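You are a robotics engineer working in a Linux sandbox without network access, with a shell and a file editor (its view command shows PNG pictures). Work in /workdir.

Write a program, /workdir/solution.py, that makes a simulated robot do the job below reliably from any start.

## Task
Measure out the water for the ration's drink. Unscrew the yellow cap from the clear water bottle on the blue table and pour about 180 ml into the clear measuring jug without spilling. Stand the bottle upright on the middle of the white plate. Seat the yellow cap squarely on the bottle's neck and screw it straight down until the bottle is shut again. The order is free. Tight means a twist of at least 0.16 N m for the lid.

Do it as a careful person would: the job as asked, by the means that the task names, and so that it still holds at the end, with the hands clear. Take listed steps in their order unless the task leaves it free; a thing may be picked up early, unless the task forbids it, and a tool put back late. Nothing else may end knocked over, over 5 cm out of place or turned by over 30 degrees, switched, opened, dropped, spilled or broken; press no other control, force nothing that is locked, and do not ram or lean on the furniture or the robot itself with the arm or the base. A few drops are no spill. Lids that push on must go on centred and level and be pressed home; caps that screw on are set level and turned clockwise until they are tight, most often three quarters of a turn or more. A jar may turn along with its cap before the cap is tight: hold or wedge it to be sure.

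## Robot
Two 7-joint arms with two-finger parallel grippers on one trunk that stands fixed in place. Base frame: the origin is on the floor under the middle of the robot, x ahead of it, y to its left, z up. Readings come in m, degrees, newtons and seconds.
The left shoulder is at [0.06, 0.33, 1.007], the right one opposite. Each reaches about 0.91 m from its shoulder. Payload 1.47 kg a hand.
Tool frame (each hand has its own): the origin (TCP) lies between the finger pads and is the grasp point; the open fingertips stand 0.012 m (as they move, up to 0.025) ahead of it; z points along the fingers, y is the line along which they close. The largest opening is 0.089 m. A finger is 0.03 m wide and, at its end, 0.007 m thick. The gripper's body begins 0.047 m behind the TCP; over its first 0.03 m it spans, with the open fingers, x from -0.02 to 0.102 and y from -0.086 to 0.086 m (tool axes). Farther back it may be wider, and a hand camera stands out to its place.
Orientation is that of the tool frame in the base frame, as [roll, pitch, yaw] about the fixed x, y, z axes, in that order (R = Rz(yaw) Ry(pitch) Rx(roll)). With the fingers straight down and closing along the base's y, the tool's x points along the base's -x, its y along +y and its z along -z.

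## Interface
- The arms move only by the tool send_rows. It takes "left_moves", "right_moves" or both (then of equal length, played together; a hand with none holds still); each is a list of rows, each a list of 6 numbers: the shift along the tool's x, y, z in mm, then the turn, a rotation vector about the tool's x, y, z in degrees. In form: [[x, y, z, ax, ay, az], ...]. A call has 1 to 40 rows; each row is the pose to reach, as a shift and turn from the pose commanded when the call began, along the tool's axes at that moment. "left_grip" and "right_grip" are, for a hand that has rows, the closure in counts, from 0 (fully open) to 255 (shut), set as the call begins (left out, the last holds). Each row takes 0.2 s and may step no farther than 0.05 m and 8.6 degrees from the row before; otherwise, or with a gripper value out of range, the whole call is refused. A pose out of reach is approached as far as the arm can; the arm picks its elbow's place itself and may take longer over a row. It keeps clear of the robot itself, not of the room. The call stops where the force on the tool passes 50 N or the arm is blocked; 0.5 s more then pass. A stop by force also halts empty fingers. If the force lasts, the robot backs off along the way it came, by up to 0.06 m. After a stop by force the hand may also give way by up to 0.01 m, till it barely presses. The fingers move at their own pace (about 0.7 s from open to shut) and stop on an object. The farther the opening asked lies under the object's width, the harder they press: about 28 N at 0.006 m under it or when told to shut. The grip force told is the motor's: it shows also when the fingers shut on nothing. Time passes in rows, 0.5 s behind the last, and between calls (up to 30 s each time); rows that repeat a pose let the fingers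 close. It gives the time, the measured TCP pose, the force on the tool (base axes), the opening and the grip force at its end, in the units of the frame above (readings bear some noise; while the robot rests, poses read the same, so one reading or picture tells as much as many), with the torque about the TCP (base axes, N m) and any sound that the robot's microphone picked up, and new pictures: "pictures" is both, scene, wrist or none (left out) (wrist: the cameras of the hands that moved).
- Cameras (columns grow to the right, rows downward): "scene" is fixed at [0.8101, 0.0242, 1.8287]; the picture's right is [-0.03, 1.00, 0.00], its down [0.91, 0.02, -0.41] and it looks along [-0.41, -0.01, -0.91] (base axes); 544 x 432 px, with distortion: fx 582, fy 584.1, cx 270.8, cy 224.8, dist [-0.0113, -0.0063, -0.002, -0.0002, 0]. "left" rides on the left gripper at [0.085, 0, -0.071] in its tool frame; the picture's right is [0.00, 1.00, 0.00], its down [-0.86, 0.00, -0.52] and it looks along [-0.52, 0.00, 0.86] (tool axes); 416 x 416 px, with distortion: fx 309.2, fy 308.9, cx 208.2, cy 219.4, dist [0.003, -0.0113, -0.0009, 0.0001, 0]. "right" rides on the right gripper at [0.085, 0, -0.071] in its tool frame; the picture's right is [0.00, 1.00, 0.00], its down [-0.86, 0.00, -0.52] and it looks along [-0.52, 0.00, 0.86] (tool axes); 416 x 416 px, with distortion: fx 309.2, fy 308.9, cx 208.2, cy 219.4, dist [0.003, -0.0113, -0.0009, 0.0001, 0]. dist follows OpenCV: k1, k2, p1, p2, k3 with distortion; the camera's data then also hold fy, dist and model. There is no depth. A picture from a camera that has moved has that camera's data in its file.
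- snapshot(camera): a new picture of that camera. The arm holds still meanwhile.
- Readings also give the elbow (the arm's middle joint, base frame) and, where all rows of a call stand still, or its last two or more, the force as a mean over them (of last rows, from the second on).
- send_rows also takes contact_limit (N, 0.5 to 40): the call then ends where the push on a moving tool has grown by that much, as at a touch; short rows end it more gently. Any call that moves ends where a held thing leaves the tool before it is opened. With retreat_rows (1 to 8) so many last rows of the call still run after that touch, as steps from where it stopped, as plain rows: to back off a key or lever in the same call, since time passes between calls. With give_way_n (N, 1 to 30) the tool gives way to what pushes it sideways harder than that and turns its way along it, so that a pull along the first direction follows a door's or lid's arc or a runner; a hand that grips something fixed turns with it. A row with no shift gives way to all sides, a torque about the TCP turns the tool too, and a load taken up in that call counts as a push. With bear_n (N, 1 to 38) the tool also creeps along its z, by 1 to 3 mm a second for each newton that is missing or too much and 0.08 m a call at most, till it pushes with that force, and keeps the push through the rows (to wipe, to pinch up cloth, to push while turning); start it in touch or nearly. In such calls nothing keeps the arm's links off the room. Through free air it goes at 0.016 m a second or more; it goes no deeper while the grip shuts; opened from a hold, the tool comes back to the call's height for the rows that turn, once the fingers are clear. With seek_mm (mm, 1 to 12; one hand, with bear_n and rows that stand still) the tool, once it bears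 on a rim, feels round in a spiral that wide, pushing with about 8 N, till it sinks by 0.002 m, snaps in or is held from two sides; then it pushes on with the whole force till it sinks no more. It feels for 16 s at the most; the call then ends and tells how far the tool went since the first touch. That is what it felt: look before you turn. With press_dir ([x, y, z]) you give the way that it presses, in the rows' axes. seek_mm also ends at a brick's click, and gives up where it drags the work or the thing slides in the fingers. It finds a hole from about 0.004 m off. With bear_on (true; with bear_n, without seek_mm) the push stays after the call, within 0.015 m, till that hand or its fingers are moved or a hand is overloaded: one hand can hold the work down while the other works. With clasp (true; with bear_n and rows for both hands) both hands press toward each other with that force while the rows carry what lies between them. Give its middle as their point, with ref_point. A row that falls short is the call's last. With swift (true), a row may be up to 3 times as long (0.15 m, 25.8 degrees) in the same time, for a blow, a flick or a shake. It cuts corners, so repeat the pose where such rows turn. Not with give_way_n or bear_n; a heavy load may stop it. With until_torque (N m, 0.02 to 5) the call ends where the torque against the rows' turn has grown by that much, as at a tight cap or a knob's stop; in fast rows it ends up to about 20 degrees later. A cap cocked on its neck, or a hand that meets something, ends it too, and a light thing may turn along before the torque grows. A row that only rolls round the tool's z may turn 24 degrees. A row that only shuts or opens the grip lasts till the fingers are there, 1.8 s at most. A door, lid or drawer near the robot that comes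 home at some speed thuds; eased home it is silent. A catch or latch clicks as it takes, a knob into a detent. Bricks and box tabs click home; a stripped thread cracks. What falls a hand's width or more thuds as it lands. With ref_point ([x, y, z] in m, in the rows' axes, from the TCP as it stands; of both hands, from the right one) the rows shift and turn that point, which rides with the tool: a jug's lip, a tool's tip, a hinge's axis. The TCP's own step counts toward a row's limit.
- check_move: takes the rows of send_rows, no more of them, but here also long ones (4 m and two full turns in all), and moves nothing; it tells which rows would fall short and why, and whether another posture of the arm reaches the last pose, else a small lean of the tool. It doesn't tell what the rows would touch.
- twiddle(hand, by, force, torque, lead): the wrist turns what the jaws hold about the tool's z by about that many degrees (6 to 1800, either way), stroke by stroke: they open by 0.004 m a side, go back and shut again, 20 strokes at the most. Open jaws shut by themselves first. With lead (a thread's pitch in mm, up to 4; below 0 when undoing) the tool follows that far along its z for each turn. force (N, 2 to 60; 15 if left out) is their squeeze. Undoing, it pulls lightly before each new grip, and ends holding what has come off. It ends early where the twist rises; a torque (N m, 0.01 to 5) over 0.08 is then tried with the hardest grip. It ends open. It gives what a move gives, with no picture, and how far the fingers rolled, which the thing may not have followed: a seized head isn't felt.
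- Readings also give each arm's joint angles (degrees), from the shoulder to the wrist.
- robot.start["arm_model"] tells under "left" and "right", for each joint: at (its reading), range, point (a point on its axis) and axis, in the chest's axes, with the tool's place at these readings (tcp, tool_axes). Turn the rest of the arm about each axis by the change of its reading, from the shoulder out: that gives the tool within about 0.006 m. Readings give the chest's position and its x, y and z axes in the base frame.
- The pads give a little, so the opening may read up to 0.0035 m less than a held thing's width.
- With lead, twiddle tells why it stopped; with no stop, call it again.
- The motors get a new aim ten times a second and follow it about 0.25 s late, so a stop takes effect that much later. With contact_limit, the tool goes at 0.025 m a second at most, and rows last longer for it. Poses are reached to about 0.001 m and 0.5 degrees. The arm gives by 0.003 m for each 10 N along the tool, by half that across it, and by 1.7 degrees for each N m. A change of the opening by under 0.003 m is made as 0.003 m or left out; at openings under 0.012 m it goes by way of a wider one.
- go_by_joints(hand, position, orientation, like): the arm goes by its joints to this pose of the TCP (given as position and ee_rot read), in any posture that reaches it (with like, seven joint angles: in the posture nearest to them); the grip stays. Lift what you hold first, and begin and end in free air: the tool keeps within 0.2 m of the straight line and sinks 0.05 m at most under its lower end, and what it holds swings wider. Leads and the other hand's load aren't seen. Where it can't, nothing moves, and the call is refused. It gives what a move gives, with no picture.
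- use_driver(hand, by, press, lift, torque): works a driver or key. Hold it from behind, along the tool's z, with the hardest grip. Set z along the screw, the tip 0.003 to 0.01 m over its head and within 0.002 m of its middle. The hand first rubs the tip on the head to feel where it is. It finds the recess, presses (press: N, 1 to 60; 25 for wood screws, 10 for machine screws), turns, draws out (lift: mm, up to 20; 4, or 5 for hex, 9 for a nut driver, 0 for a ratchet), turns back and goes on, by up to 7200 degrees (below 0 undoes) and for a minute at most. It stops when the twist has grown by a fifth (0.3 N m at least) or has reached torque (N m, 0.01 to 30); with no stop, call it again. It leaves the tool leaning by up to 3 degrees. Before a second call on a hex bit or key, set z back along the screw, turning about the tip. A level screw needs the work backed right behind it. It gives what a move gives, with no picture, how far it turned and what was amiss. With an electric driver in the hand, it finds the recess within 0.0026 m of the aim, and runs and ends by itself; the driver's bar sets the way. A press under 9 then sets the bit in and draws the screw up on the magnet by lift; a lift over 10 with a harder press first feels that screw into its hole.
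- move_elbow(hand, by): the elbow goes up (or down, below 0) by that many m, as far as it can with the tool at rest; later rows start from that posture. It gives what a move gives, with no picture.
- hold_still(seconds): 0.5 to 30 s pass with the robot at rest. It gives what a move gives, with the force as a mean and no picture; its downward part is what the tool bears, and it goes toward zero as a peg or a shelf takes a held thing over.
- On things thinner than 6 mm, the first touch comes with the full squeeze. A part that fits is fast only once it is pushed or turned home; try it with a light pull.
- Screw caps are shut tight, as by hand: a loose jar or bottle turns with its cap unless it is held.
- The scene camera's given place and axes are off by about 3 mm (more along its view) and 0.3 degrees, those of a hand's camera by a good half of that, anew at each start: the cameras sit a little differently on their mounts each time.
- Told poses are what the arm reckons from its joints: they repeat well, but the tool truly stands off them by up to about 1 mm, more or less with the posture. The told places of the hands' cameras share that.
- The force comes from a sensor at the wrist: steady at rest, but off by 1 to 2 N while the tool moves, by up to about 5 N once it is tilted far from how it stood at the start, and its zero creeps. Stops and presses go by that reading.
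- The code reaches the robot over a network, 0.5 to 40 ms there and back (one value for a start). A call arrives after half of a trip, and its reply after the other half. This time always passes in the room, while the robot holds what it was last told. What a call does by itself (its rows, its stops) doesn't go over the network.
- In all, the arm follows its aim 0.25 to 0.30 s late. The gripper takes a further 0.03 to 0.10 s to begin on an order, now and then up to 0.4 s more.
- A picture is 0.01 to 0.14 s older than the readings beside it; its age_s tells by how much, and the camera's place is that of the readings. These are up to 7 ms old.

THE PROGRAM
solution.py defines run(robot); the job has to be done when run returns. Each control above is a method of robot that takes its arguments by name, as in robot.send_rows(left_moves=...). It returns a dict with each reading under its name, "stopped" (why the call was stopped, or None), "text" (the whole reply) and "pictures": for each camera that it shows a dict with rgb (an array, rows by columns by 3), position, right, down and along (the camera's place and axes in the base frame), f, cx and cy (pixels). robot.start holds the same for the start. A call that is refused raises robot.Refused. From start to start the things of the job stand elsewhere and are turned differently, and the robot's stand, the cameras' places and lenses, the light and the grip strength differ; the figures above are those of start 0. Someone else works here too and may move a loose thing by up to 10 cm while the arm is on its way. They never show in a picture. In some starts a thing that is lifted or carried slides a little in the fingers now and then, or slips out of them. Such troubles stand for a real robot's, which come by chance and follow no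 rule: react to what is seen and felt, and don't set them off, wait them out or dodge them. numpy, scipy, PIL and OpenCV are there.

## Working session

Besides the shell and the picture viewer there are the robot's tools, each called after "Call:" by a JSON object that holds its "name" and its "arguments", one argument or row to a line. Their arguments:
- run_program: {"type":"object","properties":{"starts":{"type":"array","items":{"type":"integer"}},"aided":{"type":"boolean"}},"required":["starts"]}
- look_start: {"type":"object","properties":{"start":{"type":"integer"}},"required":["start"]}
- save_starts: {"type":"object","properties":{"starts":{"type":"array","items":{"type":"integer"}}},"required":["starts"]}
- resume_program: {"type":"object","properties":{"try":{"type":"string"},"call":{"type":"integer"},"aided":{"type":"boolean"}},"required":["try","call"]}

Start 0 reads:
time_s: 0.0
left_position: [0.3545, 0.1661, 1.2356]
left_ee_rot: [180.0, 0.0, 179.9]
left_contact_force: [0.0, 0.0, 0.0]
left_moment: [0.0, 0.0, 0.0]
left_opening: 0.0888
left_finger_force: 0.1
left_joint angles: [54.9, -19.2, -18.0, 89.7, -6.2, 108.6, -144.2]
left_elbow: [0.045, 0.38, 1.2999]
right_position: [0.3549, -0.1653, 1.17]
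right_ee_rot: [180.0, 0.0, -180.0]
right_contact_force: [0.0, 0.0, 0.0]
right_moment: [0.0, 0.0, 0.0]
right_opening: 0.0888
right_finger_force: 0.1
right_joint angles: [63.3, -26.4, -23.4, 105.9, -10.3, 98.5, -139.4]
right_elbow: [0.0391, -0.417, 1.2912]
chest position: [-0.0, -0.0, 1.0069]
chest axes: [[1.0, -0.0002, 0.0], [0.0002, 1.0, 0.0], [0.0, 0.0, 1.0]]
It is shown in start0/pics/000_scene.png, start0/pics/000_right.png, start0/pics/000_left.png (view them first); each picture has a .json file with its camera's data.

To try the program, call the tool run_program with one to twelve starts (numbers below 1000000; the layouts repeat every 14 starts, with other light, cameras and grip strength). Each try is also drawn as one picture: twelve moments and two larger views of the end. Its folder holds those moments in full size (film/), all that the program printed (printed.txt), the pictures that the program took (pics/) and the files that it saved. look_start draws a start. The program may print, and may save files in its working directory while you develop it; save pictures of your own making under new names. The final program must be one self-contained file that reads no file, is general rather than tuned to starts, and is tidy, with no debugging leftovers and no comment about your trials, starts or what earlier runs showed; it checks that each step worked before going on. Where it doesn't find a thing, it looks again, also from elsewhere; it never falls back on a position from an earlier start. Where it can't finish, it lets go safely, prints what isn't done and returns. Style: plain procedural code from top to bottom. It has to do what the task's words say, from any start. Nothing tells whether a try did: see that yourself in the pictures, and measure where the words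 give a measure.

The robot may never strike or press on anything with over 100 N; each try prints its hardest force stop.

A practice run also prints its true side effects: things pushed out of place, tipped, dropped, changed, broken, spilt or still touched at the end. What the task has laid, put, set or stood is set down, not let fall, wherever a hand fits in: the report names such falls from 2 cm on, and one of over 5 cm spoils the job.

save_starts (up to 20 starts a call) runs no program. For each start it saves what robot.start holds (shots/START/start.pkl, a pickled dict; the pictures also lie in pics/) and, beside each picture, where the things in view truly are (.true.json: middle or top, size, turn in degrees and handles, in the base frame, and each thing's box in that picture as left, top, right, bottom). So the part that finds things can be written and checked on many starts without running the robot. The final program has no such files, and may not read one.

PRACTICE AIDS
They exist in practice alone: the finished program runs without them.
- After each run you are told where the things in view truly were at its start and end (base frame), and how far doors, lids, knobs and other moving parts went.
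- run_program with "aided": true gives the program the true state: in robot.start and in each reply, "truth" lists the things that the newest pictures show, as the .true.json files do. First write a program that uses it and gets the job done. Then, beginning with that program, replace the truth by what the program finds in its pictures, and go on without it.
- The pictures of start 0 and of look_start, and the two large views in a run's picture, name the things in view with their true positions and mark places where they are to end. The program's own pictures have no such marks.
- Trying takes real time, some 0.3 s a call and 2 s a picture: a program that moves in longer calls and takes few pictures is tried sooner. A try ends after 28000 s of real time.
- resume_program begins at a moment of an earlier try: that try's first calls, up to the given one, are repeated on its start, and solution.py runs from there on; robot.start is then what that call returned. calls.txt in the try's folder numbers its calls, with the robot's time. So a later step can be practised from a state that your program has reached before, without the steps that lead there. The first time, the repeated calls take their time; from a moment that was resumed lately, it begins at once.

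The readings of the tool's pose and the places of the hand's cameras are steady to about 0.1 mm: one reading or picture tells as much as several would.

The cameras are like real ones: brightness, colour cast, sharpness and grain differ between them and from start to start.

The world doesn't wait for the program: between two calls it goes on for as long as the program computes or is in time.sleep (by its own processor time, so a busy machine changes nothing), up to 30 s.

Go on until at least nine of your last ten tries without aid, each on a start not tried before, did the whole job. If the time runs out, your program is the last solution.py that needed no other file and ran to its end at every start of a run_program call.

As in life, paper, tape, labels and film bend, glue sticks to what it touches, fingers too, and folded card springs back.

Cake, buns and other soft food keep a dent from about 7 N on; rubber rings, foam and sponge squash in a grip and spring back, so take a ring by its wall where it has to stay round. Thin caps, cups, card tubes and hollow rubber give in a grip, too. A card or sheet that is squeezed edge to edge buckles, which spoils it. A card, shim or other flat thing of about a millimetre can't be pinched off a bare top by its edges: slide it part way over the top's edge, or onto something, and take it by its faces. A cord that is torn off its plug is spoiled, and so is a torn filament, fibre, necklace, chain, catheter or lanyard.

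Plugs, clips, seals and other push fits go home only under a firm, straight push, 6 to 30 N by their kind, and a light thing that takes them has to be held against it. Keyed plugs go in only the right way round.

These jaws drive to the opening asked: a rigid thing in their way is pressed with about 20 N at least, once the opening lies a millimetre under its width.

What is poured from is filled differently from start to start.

```bash
cd /workdir; ls -laR . | head -50; cat start0/pics/*.json; nproc; python3 -c "import numpy, scipy, cv2; print(numpy.__version__, scipy.__version__, cv2.__version__)"
```

```text
.:
total 16
drwxr-xr-x  4 agent agent 4096 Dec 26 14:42 .
drwxr-xr-x 22 root  root  4096 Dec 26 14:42 ..
drwxr-xr-x  2 agent agent 4096 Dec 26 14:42 pics
drwxr-xr-x  3 agent agent 4096 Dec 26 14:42 start0

./pics:
total 8
drwxr-xr-x 2 agent agent 4096 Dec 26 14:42 .
drwxr-xr-x 4 agent agent 4096 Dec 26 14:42 ..

./start0:
total 12
drwxr-xr-x 3 agent agent 4096 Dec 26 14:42 .
drwxr-xr-x 4 agent agent 4096 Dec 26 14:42 ..
drwxr-xr-x 2 agent agent 4096 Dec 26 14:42 pics

./start0/pics:
total 748
drwxr-xr-x 2 agent agent   4096 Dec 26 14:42 .
drwxr-xr-x 3 agent agent   4096 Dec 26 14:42 ..
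-rw-r--r-- 1 agent agent    273 Jan  1  1970 000_left.json
-rw-r--r-- 1 agent agent 272971 Jan  1  1970 000_left.png
-rw-r--r-- 1 agent agent    274 Jan  1  1970 000_right.json
-rw-r--r-- 1 agent agent 215008 Jan  1  1970 000_right.png
-rw-r--r-- 1 agent agent    278 Jan  1  1970 000_scene.json
-rw-r--r-- 1 agent agent 253548 Jan  1  1970 000_scene.png
{"position": [0.2689, 0.1664, 1.3054], "right": [0.0016, 1.0, 0.0001], "down": [0.8557, -0.0014, 0.5174], "along": [0.5174, -0.0007, -0.8557], "f": 309.2, "cx": 208.2, "cy": 219.4, "fy": 308.9, "dist": [0.003, -0.0113, -0.0009, 0.0001, 0], "model": "radial", "age_s": 0.04}{"position": [0.2693, -0.1649, 1.24], "right": [0.0009, 1.0, -0.0003], "down": [0.8555, -0.0006, 0.5177], "along": [0.5178, -0.0006, -0.8555], "f": 309.2, "cx": 208.2, "cy": 219.4, "fy": 308.9, "dist": [0.003, -0.0113, -0.0009, 0.0001, 0], "model": "radial", "age_s": 0.022}{"position": [0.8101, 0.0242, 1.8287], "right": [-0.0271, 0.9996, 0.0], "down": [0.9129, 0.0248, -0.4075], "along": [-0.4074, -0.0111, -0.9132], "f": 582.0, "cx": 270.8, "cy": 224.8, "fy": 584.1, "dist": [-0.0113, -0.0063, -0.002, -0.0002, 0], "model": "radial", "age_s": 0.049}2
2.3.5 1.16.1 4.12.0
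```

View /workdir/start0/pics/000_scene.png

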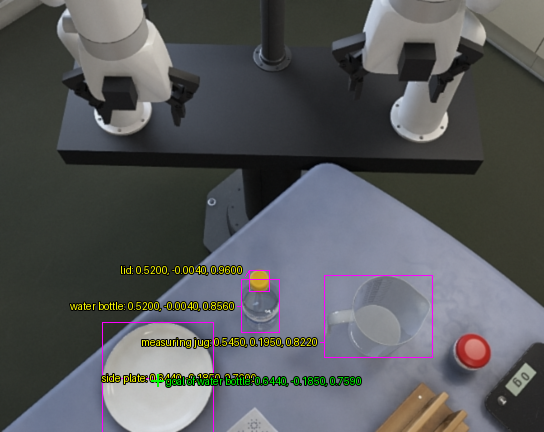

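View /workdir/start0/pics/000_right.png

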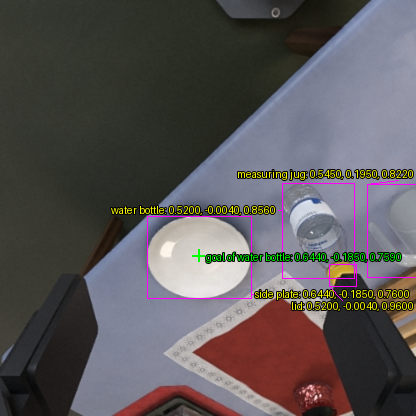

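View /workdir/start0/pics/000_left.png

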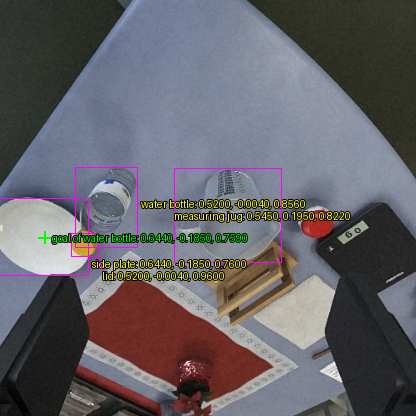

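Call:
{"name": "save_starts", "arguments": {
  "starts": [0,1,2,3,4,5,6,7,8,9,10,11,12,13,14,15,16,17,18,19]
}}

```text
shots/0: start.pkl, pics/000_scene.true.json, pics/000_right.true.json, pics/000_left.true.json
shots/1: start.pkl, pics/000_scene.true.json, pics/000_right.true.json, pics/000_left.true.json
shots/2: start.pkl, pics/000_scene.true.json, pics/000_right.true.json, pics/000_left.true.json
shots/3: start.pkl, pics/000_scene.true.json, pics/000_right.true.json, pics/000_left.true.json
shots/4: start.pkl, pics/000_scene.true.json, pics/000_right.true.json, pics/000_left.true.json
shots/5: start.pkl, pics/000_scene.true.json, pics/000_right.true.json, pics/000_left.true.json
shots/6: start.pkl, pics/000_scene.true.json, pics/000_right.true.json, pics/000_left.true.json
shots/7: start.pkl, pics/000_scene.true.json, pics/000_right.true.json, pics/000_left.true.json
shots/8: start.pkl, pics/000_scene.true.json, pics/000_right.true.json, pics/000_left.true.json
shots/9: start.pkl, pics/000_scene.true.json, pics/000_right.true.json, pics/000_left.true.json
shots/10: start.pkl, pics/000_scene.true.json, pics/000_right.true.json, pics/000_left.true.json
shots/11: start.pkl, pics/000_scene.true.json, pics/000_right.true.json, pics/000_left.true.json
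shots/12: start.pkl, pics/000_scene.true.json, pics/000_right.true.json, pics/000_left.true.json
shots/13: start.pkl, pics/000_scene.true.json, pics/000_right.true.json, pics/000_left.true.json
shots/14: start.pkl, pics/000_scene.true.json, pics/000_right.true.json, pics/000_left.true.json
shots/15: start.pkl, pics/000_scene.true.json, pics/000_right.true.json, pics/000_left.true.json
shots/16: start.pkl, pics/000_scene.true.json, pics/000_right.true.json, pics/000_left.true.json
shots/17: start.pkl, pics/000_scene.true.json, pics/000_right.true.json, pics/000_left.true.json
shots/18: start.pkl, pics/000_scene.true.json, pics/000_right.true.json, pics/000_left.true.json
shots/19: start.pkl, pics/000_scene.true.json, pics/000_right.true.json, pics/000_left.true.json
```

```bash
cd /workdir; ls shots/0 shots/0/pics; cat shots/0/pics/000_scene.true.json; echo; python3 -c "
import pickle,pprint
d=pickle.load(open('shots/0/start.pkl','rb'))
for k,v in d.items():
    if k=='pictures':
        for c,p in v.items(): print(c,{kk:(vv if kk!='rgb' else vv.shape) for kk,vv in p.items()})
    else: print(k); pprint.pprint(v,width=200)
"
```

```text
shots/0:
pics
start.pkl

shots/0/pics:
000_left.json
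000_left.png
000_left.true.json
000_right.json
000_right.png
000_right.true.json
000_scene.json
000_scene.png
000_scene.true.json
{"time_s": 0.0, "things": [{"name": "water bottle", "centre": [0.52, -0.004, 0.856], "size": [0.064, 0.064, 0.213], "yaw": 85.0, "tilt": 0, "foot_top_z": [0.75, 0.963], "box": [241, 279, 279, 332]}, {"name": "measuring jug", "centre": [0.545, 0.195, 0.822], "size": [0.173, 0.12, 0.145], "yaw": -82.0, "tilt": 0, "foot_top_z": [0.75, 0.895], "handles": [[0.556, 0.116, 0.83]], "box": [324, 275, 432, 357]}, {"name": "side plate", "centre": [0.644, -0.185, 0.76], "size": [0.2, 0.197, 0.02], "yaw": -137.0, "tilt": 0, "foot_top_z": [0.75, 0.77], "box": [102, 322, 213, 437]}, {"name": "lid", "centre": [0.52, -0.004, 0.96], "size": [0.032, 0.032, 0.013], "yaw": 85.0, "tilt": 0, "foot_top_z": [0.953, 0.966], "box": [249, 270, 269, 291]}]}
stopped
None
text
('time_s: 0.0\n'
 'left_position: [0.3545, 0.1661, 1.2356]\n'
 'left_ee_rot: [180.0, 0.0, 179.9]\n'
 'left_contact_force: [0.0, 0.0, 0.0]\n'
 'left_moment: [0.0, 0.0, 0.0]\n'
 'left_opening: 0.0888\n'
 'left_finger_force: 0.1\n'
 'left_joint angles: [54.9, -19.2, -18.0, 89.7, -6.2, 108.6, -144.2]\n'
 'left_elbow: [0.045, 0.38, 1.2999]\n'
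 'right_position: [0.3549, -0.1653, 1.17]\n'
 'right_ee_rot: [180.0, 0.0, -180.0]\n'
 'right_contact_force: [0.0, 0.0, 0.0]\n'
 'right_moment: [0.0, 0.0, 0.0]\n'
 'right_opening: 0.0888\n'
 'right_finger_force: 0.1\n'
 'right_joint angles: [63.3, -26.4, -23.4, 105.9, -10.3, 98.5, -139.4]\n'
 'right_elbow: [0.0391, -0.417, 1.2912]\n'
 'chest position: [-0.0, -0.0, 1.0069]\n'
 'chest axes: [[1.0, -0.0002, 0.0], [0.0002, 1.0, 0.0], [0.0, 0.0, 1.0]]')
time_s
0.0
left_position
[0.3545, 0.1661, 1.2356]
left_ee_rot
[180.0, 0.0, 179.9]
left_contact_force
[0.0, 0.0, 0.0]
left_moment
[0.0, 0.0, 0.0]
left_opening
0.0888
left_finger_force
0.1
left_joint angles
[54.9, -19.2, -18.0, 89.7, -6.2, 108.6, -144.2]
left_elbow
[0.045, 0.38, 1.2999]
right_position
[0.3549, -0.1653, 1.17]
right_ee_rot
[180.0, 0.0, -180.0]
right_contact_force
[0.0, 0.0, 0.0]
right_moment
[0.0, 0.0, 0.0]
right_opening
0.0888
right_finger_force
0.1
right_joint angles
[63.3, -26.4, -23.4, 105.9, -10.3, 98.5, -139.4]
right_elbow
[0.0391, -0.417, 1.2912]
chest position
[-0.0, -0.0, 1.0069]
chest axes
[[1.0, -0.0002, 0.0], [0.0002, 1.0, 0.0], [0.0, 0.0, 1.0]]
scene {'position': array([0.8101, 0.0242, 1.8287]), 'right': array([-0.0271,  0.9996,  0.    ]), 'down': array([ 0.9129,  0.0248, -0.4075]), 'along': array([-0.4074, -0.0111, -0.9132]), 'f': 582.0, 'cx': 270.8, 'cy': 224.8, 'fy': 584.1, 'dist': array([-0.0113, -0.0063, -0.002 , -0.0002,  0.    ]), 'model': 'radial', 'age_s': 0.049, 'rgb': (432, 544, 3)}
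right {'position': array([ 0.2693, -0.1649,  1.24  ]), 'right': array([ 9.e-04,  1.e+00, -3.e-04]), 'down': array([ 8.555e-01, -6.000e-04,  5.177e-01]), 'along': array([ 5.178e-01, -6.000e-04, -8.555e-01]), 'f': 309.2, 'cx': 208.2, 'cy': 219.4, 'fy': 308.9, 'dist': array([ 0.003 , -0.0113, -0.0009,  0.0001,  0.    ]), 'model': 'radial', 'age_s': 0.022, 'rgb': (416, 416, 3)}
left {'position': array([0.2689, 0.1664, 1.3054]), 'right': array([1.6e-03, 1.0e+00, 1.0e-04]), 'down': array([ 0.8557, -0.0014,  0.5174]), 'along': array([ 5.174e-01, -7.000e-04, -8.557e-01]), 'f': 309.2, 'cx': 208.2, 'cy': 219.4, 'fy': 308.9, 'dist': array([ 0.003 , -0.0113, -0.0009,  0.0001,  0.    ]), 'model': 'radial', 'age_s': 0.04, 'rgb': (416, 416, 3)}
arm_model
{'left': {'at': [54.85, -19.25, -17.96, 89.67, -6.16, 108.62, -144.19],
          'axis': [[0.0, 0.0, -1.0], [0.8177, 0.5757, 0.0], [0.1898, -0.2696, -0.9441], [0.6103, 0.7856, -0.1016], [-0.768, 0.5553, -0.3191], [0.5859, 0.8104, 0.0001], [0.0001, -0.0002, 1.0]],
          'point': [[0.06, 0.33, 0.0], [0.06, 0.33, 0.0], [0.0044, 0.409, 0.2766], [0.0448, 0.3798, 0.2931], [0.2928, 0.2107, 0.4754], [0.2928, 0.2107, 0.4754], [0.3543, 0.1662, 0.3784]],
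          'range': [[-175.0, 175.0], [-116.0, 118.0], [-175.0, 175.0], [-3.0, 181.0], [-175.0, 175.0], [-95.0, 178.0], [-175.0, 175.0]],
          'slides': [False, False, False, False, False, False, False],
          'tcp': [0.3543, 0.1662, 0.2286],
          'tool_axes': [[-1.0, 0.0011, 0.0001], [0.0011, 1.0, 0.0002], [-0.0001, 0.0002, -1.0]]},
 'right': {'at': [63.26, -26.4, -23.37, 105.91, -10.28, 98.45, -139.4],
           'axis': [[0.0, 0.0, 1.0], [-0.8931, 0.4499, 0.0], [-0.2001, -0.3971, 0.8957], [-0.6599, 0.7303, 0.1764], [0.7513, 0.6434, 0.147], [-0.6505, 0.7595, -0.0001], [0.0, -0.0002, -1.0]],
           'point': [[0.06, -0.33, 0.0], [0.06, -0.33, 0.0], [0.0014, -0.4464, 0.2624], [0.0394, -0.4172, 0.2839], [0.2972, -0.2146, 0.4096], [0.2972, -0.2146, 0.4096], [0.3549, -0.1652, 0.3126]],
           'range': [[-175.0, 175.0], [-116.0, 118.0], [-175.0, 175.0], [-3.0, 181.0], [-175.0, 175.0], [-95.0, 178.0], [-175.0, 175.0]],
           'slides': [False, False, False, False, False, False, False],
           'tcp': [0.3549, -0.1652, 0.1628],
           'tool_axes': [[-1.0, 0.0004, 0.0], [0.0004, 1.0, -0.0002], [0.0, -0.0002, -1.0]]}}
```

```bash
cd /workdir; mkdir -p dev; cat > dev/mont.py <<'E'
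import pickle,numpy as np,cv2,sys
for cam in ['scene','left','right']:
    ims=[]
    for s in range(20):
        d=pickle.load(open(f'shots/{s}/start.pkl','rb'))
        im=d['pictures'][cam]['rgb'][:,:,::-1].copy()
        cv2.putText(im,str(s),(5,25),0,0.9,(0,255,255),2)
        ims.append(im)
    for k,(a,b) in enumerate([(0,8),(8,16)]):
        sub=ims[a:b]
        rows=[np.hstack(sub[i:i+4]) for i in range(0,8,4)]
        cv2.imwrite(f'dev/m_{cam}{k}.png',np.vstack(rows))
E
python3 dev/mont.py
python3 - <<'E'
import json
for s in range(20):
    seen={}
    for c in ['scene','left','right']:
        d=json.load(open(f'/workdir/shots/{s}/pics/000_{c}.true.json'))
        for t in (d if isinstance(d,list) else d.get('things',d)):
            seen.setdefault(t.get('name'),t)
    print(s,{k:{kk:vv for kk,vv in v.items() if kk not in('name','box')} for k,v in seen.items()})
E
```

```text
0 {'water bottle': {'centre': [0.52, -0.004, 0.856], 'size': [0.064, 0.064, 0.213], 'yaw': 85.0, 'tilt': 0, 'foot_top_z': [0.75, 0.963]}, 'measuring jug': {'centre': [0.545, 0.195, 0.822], 'size': [0.173, 0.12, 0.145], 'yaw': -82.0, 'tilt': 0, 'foot_top_z': [0.75, 0.895], 'handles': [[0.556, 0.116, 0.83]]}, 'side plate': {'centre': [0.644, -0.185, 0.76], 'size': [0.2, 0.197, 0.02], 'yaw': -137.0, 'tilt': 0, 'foot_top_z': [0.75, 0.77]}, 'lid': {'centre': [0.52, -0.004, 0.96], 'size': [0.032, 0.032, 0.013], 'yaw': 85.0, 'tilt': 0, 'foot_top_z': [0.953, 0.966]}}
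1 {'water bottle': {'centre': [0.359, -0.219, 0.856], 'size': [0.064, 0.064, 0.213], 'yaw': -111.0, 'tilt': 0, 'foot_top_z': [0.75, 0.963]}, 'measuring jug': {'centre': [0.509, -0.004, 0.822], 'size': [0.173, 0.12, 0.145], 'yaw': 15.0, 'tilt': 0, 'foot_top_z': [0.75, 0.895], 'handles': [[0.587, 0.017, 0.83]]}, 'side plate': {'centre': [0.33, -0.627, 0.76], 'size': [0.2, 0.197, 0.02], 'yaw': 132.0, 'tilt': 0, 'foot_top_z': [0.75, 0.77]}, 'lid': {'centre': [0.359, -0.219, 0.96], 'size': [0.032, 0.032, 0.013], 'yaw': -111.0, 'tilt': 0, 'foot_top_z': [0.953, 0.966]}}
2 {'water bottle': {'centre': [0.443, -0.014, 0.856], 'size': [0.064, 0.064, 0.213], 'yaw': -136.0, 'tilt': 0, 'foot_top_z': [0.75, 0.963]}, 'measuring jug': {'centre': [0.425, 0.318, 0.822], 'size': [0.173, 0.12, 0.145], 'yaw': -84.0, 'tilt': 0, 'foot_top_z': [0.75, 0.895], 'handles': [[0.434, 0.238, 0.83]]}, 'side plate': {'centre': [0.749, -0.243, 0.76], 'size': [0.2, 0.197, 0.02], 'yaw': 143.0, 'tilt': 0, 'foot_top_z': [0.75, 0.77]}, 'lid': {'centre': [0.443, -0.014, 0.96], 'size': [0.032, 0.032, 0.013], 'yaw': -136.0, 'tilt': 0, 'foot_top_z': [0.953, 0.966]}}
3 {'water bottle': {'centre': [0.729, -0.121, 0.856], 'size': [0.064, 0.064, 0.213], 'yaw': 125.0, 'tilt': 0, 'foot_top_z': [0.75, 0.963]}, 'measuring jug': {'centre': [0.431, 0.252, 0.822], 'size': [0.173, 0.12, 0.145], 'yaw': -119.0, 'tilt': 0, 'foot_top_z': [0.75, 0.895], 'handles': [[0.393, 0.181, 0.83]]}, 'side plate': {'centre': [0.787, -0.319, 0.76], 'size': [0.2, 0.197, 0.02], 'yaw': -21.0, 'tilt': 0, 'foot_top_z': [0.75, 0.77]}}
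4 {'water bottle': {'centre': [0.59, 0.045, 0.856], 'size': [0.064, 0.064, 0.213], 'yaw': -149.0, 'tilt': 0, 'foot_top_z': [0.75, 0.963]}, 'measuring jug': {'centre': [0.434, 0.315, 0.822], 'size': [0.173, 0.12, 0.145], 'yaw': -11.0, 'tilt': 0, 'foot_top_z': [0.75, 0.895], 'handles': [[0.513, 0.299, 0.83]]}, 'side plate': {'centre': [0.735, -0.231, 0.76], 'size': [0.2, 0.197, 0.02], 'yaw': -131.0, 'tilt': 0, 'foot_top_z': [0.75, 0.77]}, 'lid': {'centre': [0.59, 0.045, 0.96], 'size': [0.032, 0.032, 0.013], 'yaw': -149.0, 'tilt': 0, 'foot_top_z': [0.953, 0.966]}}
5 {'water bottle': {'centre': [0.559, -0.066, 0.856], 'size': [0.064, 0.064, 0.213], 'yaw': 42.0, 'tilt': 0, 'foot_top_z': [0.75, 0.963]}, 'measuring jug': {'centre': [0.504, 0.232, 0.822], 'size': [0.173, 0.12, 0.145], 'yaw': -165.0, 'tilt': 0, 'foot_top_z': [0.75, 0.895], 'handles': [[0.427, 0.211, 0.83]]}, 'side plate': {'centre': [0.842, -0.325, 0.76], 'size': [0.2, 0.197, 0.02], 'yaw': 17.0, 'tilt': 0, 'foot_top_z': [0.75, 0.77]}, 'lid': {'centre': [0.559, -0.066, 0.96], 'size': [0.032, 0.032, 0.013], 'yaw': 42.0, 'tilt': 0, 'foot_top_z': [0.953, 0.966]}}
6 {'water bottle': {'centre': [0.402, -0.421, 0.856], 'size': [0.064, 0.064, 0.213], 'yaw': 132.0, 'tilt': 0, 'foot_top_z': [0.75, 0.963]}, 'measuring jug': {'centre': [0.513, -0.041, 0.822], 'size': [0.173, 0.12, 0.145], 'yaw': -38.0, 'tilt': 0, 'foot_top_z': [0.75, 0.895], 'handles': [[0.576, -0.09, 0.83]]}, 'side plate': {'centre': [0.319, -0.669, 0.76], 'size': [0.2, 0.197, 0.02], 'yaw': 138.0, 'tilt': 0, 'foot_top_z': [0.75, 0.77]}, 'lid': {'centre': [0.402, -0.421, 0.96], 'size': [0.032, 0.032, 0.013], 'yaw': 132.0, 'tilt': 0, 'foot_top_z': [0.953, 0.966]}}
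7 {'water bottle': {'centre': [0.619, 0.048, 0.856], 'size': [0.064, 0.064, 0.213], 'yaw': -159.0, 'tilt': 0, 'foot_top_z': [0.75, 0.963]}, 'measuring jug': {'centre': [0.536, 0.292, 0.822], 'size': [0.173, 0.12, 0.145], 'yaw': -137.0, 'tilt': 0, 'foot_top_z': [0.75, 0.895], 'handles': [[0.478, 0.237, 0.83]]}, 'side plate': {'centre': [0.763, -0.189, 0.76], 'size': [0.2, 0.197, 0.02], 'yaw': 128.0, 'tilt': 0, 'foot_top_z': [0.75, 0.77]}, 'lid': {'centre': [0.619, 0.048, 0.96], 'size': [0.032, 0.032, 0.013], 'yaw': -159.0, 'tilt': 0, 'foot_top_z': [0.953, 0.966]}}
8 {'water bottle': {'centre': [0.536, -0.078, 0.856], 'size': [0.064, 0.064, 0.213], 'yaw': -88.0, 'tilt': 0, 'foot_top_z': [0.75, 0.963]}, 'measuring jug': {'centre': [0.51, 0.283, 0.822], 'size': [0.173, 0.12, 0.145], 'yaw': -36.0, 'tilt': 0, 'foot_top_z': [0.75, 0.895], 'handles': [[0.575, 0.236, 0.83]]}, 'side plate': {'centre': [0.721, -0.277, 0.76], 'size': [0.2, 0.197, 0.02], 'yaw': -102.0, 'tilt': 0, 'foot_top_z': [0.75, 0.77]}, 'lid': {'centre': [0.536, -0.078, 0.96], 'size': [0.032, 0.032, 0.013], 'yaw': -88.0, 'tilt': 0, 'foot_top_z': [0.953, 0.966]}}
9 {'water bottle': {'centre': [0.54, 0.056, 0.856], 'size': [0.064, 0.064, 0.213], 'yaw': -178.0, 'tilt': 0, 'foot_top_z': [0.75, 0.963]}, 'measuring jug': {'centre': [0.521, 0.264, 0.822], 'size': [0.173, 0.12, 0.145], 'yaw': 81.0, 'tilt': 0, 'foot_top_z': [0.75, 0.895], 'handles': [[0.534, 0.343, 0.83]]}, 'side plate': {'centre': [0.641, -0.18, 0.76], 'size': [0.2, 0.197, 0.02], 'yaw': 45.0, 'tilt': 0, 'foot_top_z': [0.75, 0.77]}, 'lid': {'centre': [0.54, 0.056, 0.96], 'size': [0.032, 0.032, 0.013], 'yaw': -178.0, 'tilt': 0, 'foot_top_z': [0.953, 0.966]}}
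10 {'water bottle': {'centre': [0.571, 0.083, 0.856], 'size': [0.064, 0.064, 0.213], 'yaw': -153.0, 'tilt': 0, 'foot_top_z': [0.75, 0.963]}, 'measuring jug': {'centre': [0.477, 0.4, 0.822], 'size': [0.173, 0.12, 0.145], 'yaw': -41.0, 'tilt': 0, 'foot_top_z': [0.75, 0.895], 'handles': [[0.538, 0.347, 0.83]]}, 'side plate': {'centre': [0.774, -0.299, 0.76], 'size': [0.2, 0.197, 0.02], 'yaw': -44.0, 'tilt': 0, 'foot_top_z': [0.75, 0.77]}, 'lid': {'centre': [0.571, 0.083, 0.96], 'size': [0.032, 0.032, 0.013], 'yaw': -153.0, 'tilt': 0, 'foot_top_z': [0.953, 0.966]}}
11 {'water bottle': {'centre': [0.518, -0.005, 0.856], 'size': [0.064, 0.064, 0.213], 'yaw': -7.0, 'tilt': 0, 'foot_top_z': [0.75, 0.963]}, 'measuring jug': {'centre': [0.391, 0.284, 0.822], 'size': [0.173, 0.12, 0.145], 'yaw': -134.0, 'tilt': 0, 'foot_top_z': [0.75, 0.895], 'handles': [[0.335, 0.227, 0.83]]}, 'side plate': {'centre': [0.664, -0.213, 0.76], 'size': [0.2, 0.197, 0.02], 'yaw': -18.0, 'tilt': 0, 'foot_top_z': [0.75, 0.77]}, 'lid': {'centre': [0.518, -0.005, 0.96], 'size': [0.032, 0.032, 0.013], 'yaw': -7.0, 'tilt': 0, 'foot_top_z': [0.953, 0.966]}}
12 {'water bottle': {'centre': [0.559, 0.013, 0.856], 'size': [0.064, 0.064, 0.213], 'yaw': 20.0, 'tilt': 0, 'foot_top_z': [0.75, 0.963]}, 'measuring jug': {'centre': [0.507, 0.247, 0.822], 'size': [0.173, 0.12, 0.145], 'yaw': 36.0, 'tilt': 0, 'foot_top_z': [0.75, 0.895], 'handles': [[0.572, 0.295, 0.83]]}, 'side plate': {'centre': [0.722, -0.235, 0.76], 'size': [0.2, 0.197, 0.02], 'yaw': 47.0, 'tilt': 0, 'foot_top_z': [0.75, 0.77]}, 'lid': {'centre': [0.559, 0.013, 0.96], 'size': [0.032, 0.032, 0.013], 'yaw': 20.0, 'tilt': 0, 'foot_top_z': [0.953, 0.966]}}
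13 {'water bottle': {'centre': [0.517, -0.12, 0.856], 'size': [0.064, 0.064, 0.213], 'yaw': -94.0, 'tilt': 0, 'foot_top_z': [0.75, 0.963]}, 'measuring jug': {'centre': [0.618, 0.09, 0.822], 'size': [0.173, 0.12, 0.145], 'yaw': 42.0, 'tilt': 0, 'foot_top_z': [0.75, 0.895], 'handles': [[0.677, 0.144, 0.83]]}, 'side plate': {'centre': [0.66, -0.233, 0.76], 'size': [0.2, 0.197, 0.02], 'yaw': -136.0, 'tilt': 0, 'foot_top_z': [0.75, 0.77]}, 'lid': {'centre': [0.517, -0.12, 0.96], 'size': [0.032, 0.032, 0.013], 'yaw': -94.0, 'tilt': 0, 'foot_top_z': [0.953, 0.966]}}
14 {'water bottle': {'centre': [0.52, -0.004, 0.856], 'size': [0.064, 0.064, 0.213], 'yaw': 85.0, 'tilt': 0, 'foot_top_z': [0.75, 0.963]}, 'measuring jug': {'centre': [0.545, 0.195, 0.822], 'size': [0.173, 0.12, 0.145], 'yaw': -82.0, 'tilt': 0, 'foot_top_z': [0.75, 0.895], 'handles': [[0.556, 0.116, 0.83]]}, 'side plate': {'centre': [0.644, -0.185, 0.76], 'size': [0.2, 0.197, 0.02], 'yaw': -137.0, 'tilt': 0, 'foot_top_z': [0.75, 0.77]}, 'lid': {'centre': [0.52, -0.004, 0.96], 'size': [0.032, 0.032, 0.013], 'yaw': 85.0, 'tilt': 0, 'foot_top_z': [0.953, 0.966]}}
15 {'water bottle': {'centre': [0.359, -0.219, 0.856], 'size': [0.064, 0.064, 0.213], 'yaw': -111.0, 'tilt': 0, 'foot_top_z': [0.75, 0.963]}, 'measuring jug': {'centre': [0.509, -0.004, 0.822], 'size': [0.173, 0.12, 0.145], 'yaw': 15.0, 'tilt': 0, 'foot_top_z': [0.75, 0.895], 'handles': [[0.587, 0.017, 0.83]]}, 'side plate': {'centre': [0.33, -0.627, 0.76], 'size': [0.2, 0.197, 0.02], 'yaw': 132.0, 'tilt': 0, 'foot_top_z': [0.75, 0.77]}, 'lid': {'centre': [0.359, -0.219, 0.96], 'size': [0.032, 0.032, 0.013], 'yaw': -111.0, 'tilt': 0, 'foot_top_z': [0.953, 0.966]}}
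16 {'water bottle': {'centre': [0.443, -0.014, 0.856], 'size': [0.064, 0.064, 0.213], 'yaw': -136.0, 'tilt': 0, 'foot_top_z': [0.75, 0.963]}, 'measuring jug': {'centre': [0.425, 0.318, 0.822], 'size': [0.173, 0.12, 0.145], 'yaw': -84.0, 'tilt': 0, 'foot_top_z': [0.75, 0.895], 'handles': [[0.434, 0.238, 0.83]]}, 'side plate': {'centre': [0.749, -0.243, 0.76], 'size': [0.2, 0.197, 0.02], 'yaw': 143.0, 'tilt': 0, 'foot_top_z': [0.75, 0.77]}, 'lid': {'centre': [0.443, -0.014, 0.96], 'size': [0.032, 0.032, 0.013], 'yaw': -136.0, 'tilt': 0, 'foot_top_z': [0.953, 0.966]}}
17 {'water bottle': {'centre': [0.729, -0.121, 0.856], 'size': [0.064, 0.064, 0.213], 'yaw': 125.0, 'tilt': 0, 'foot_top_z': [0.75, 0.963]}, 'measuring jug': {'centre': [0.431, 0.252, 0.822], 'size': [0.173, 0.12, 0.145], 'yaw': -119.0, 'tilt': 0, 'foot_top_z': [0.75, 0.895], 'handles': [[0.393, 0.181, 0.83]]}, 'side plate': {'centre': [0.787, -0.319, 0.76], 'size': [0.2, 0.197, 0.02], 'yaw': -21.0, 'tilt': 0, 'foot_top_z': [0.75, 0.77]}, 'lid': {'centre': [0.729, -0.121, 0.96], 'size': [0.032, 0.032, 0.013], 'yaw': 125.0, 'tilt': 0, 'foot_top_z': [0.953, 0.966]}}
18 {'water bottle': {'centre': [0.59, 0.045, 0.856], 'size': [0.064, 0.064, 0.213], 'yaw': -149.0, 'tilt': 0, 'foot_top_z': [0.75, 0.963]}, 'measuring jug': {'centre': [0.434, 0.315, 0.822], 'size': [0.173, 0.12, 0.145], 'yaw': -11.0, 'tilt': 0, 'foot_top_z': [0.75, 0.895], 'handles': [[0.513, 0.299, 0.83]]}, 'side plate': {'centre': [0.735, -0.231, 0.76], 'size': [0.2, 0.197, 0.02], 'yaw': -131.0, 'tilt': 0, 'foot_top_z': [0.75, 0.77]}, 'lid': {'centre': [0.59, 0.045, 0.96], 'size': [0.032, 0.032, 0.013], 'yaw': -149.0, 'tilt': 0, 'foot_top_z': [0.953, 0.966]}}
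19 {'water bottle': {'centre': [0.559, -0.066, 0.856], 'size': [0.064, 0.064, 0.213], 'yaw': 42.0, 'tilt': 0, 'foot_top_z': [0.75, 0.963]}, 'measuring jug': {'centre': [0.504, 0.232, 0.822], 'size': [0.173, 0.12, 0.145], 'yaw': -165.0, 'tilt': 0, 'foot_top_z': [0.75, 0.895], 'handles': [[0.427, 0.211, 0.83]]}, 'side plate': {'centre': [0.842, -0.325, 0.76], 'size': [0.2, 0.197, 0.02], 'yaw': 17.0, 'tilt': 0, 'foot_top_z': [0.75, 0.77]}, 'lid': {'centre': [0.559, -0.066, 0.96], 'size': [0.032, 0.032, 0.013], 'yaw': 42.0, 'tilt': 0, 'foot_top_z': [0.953, 0.966]}}
```

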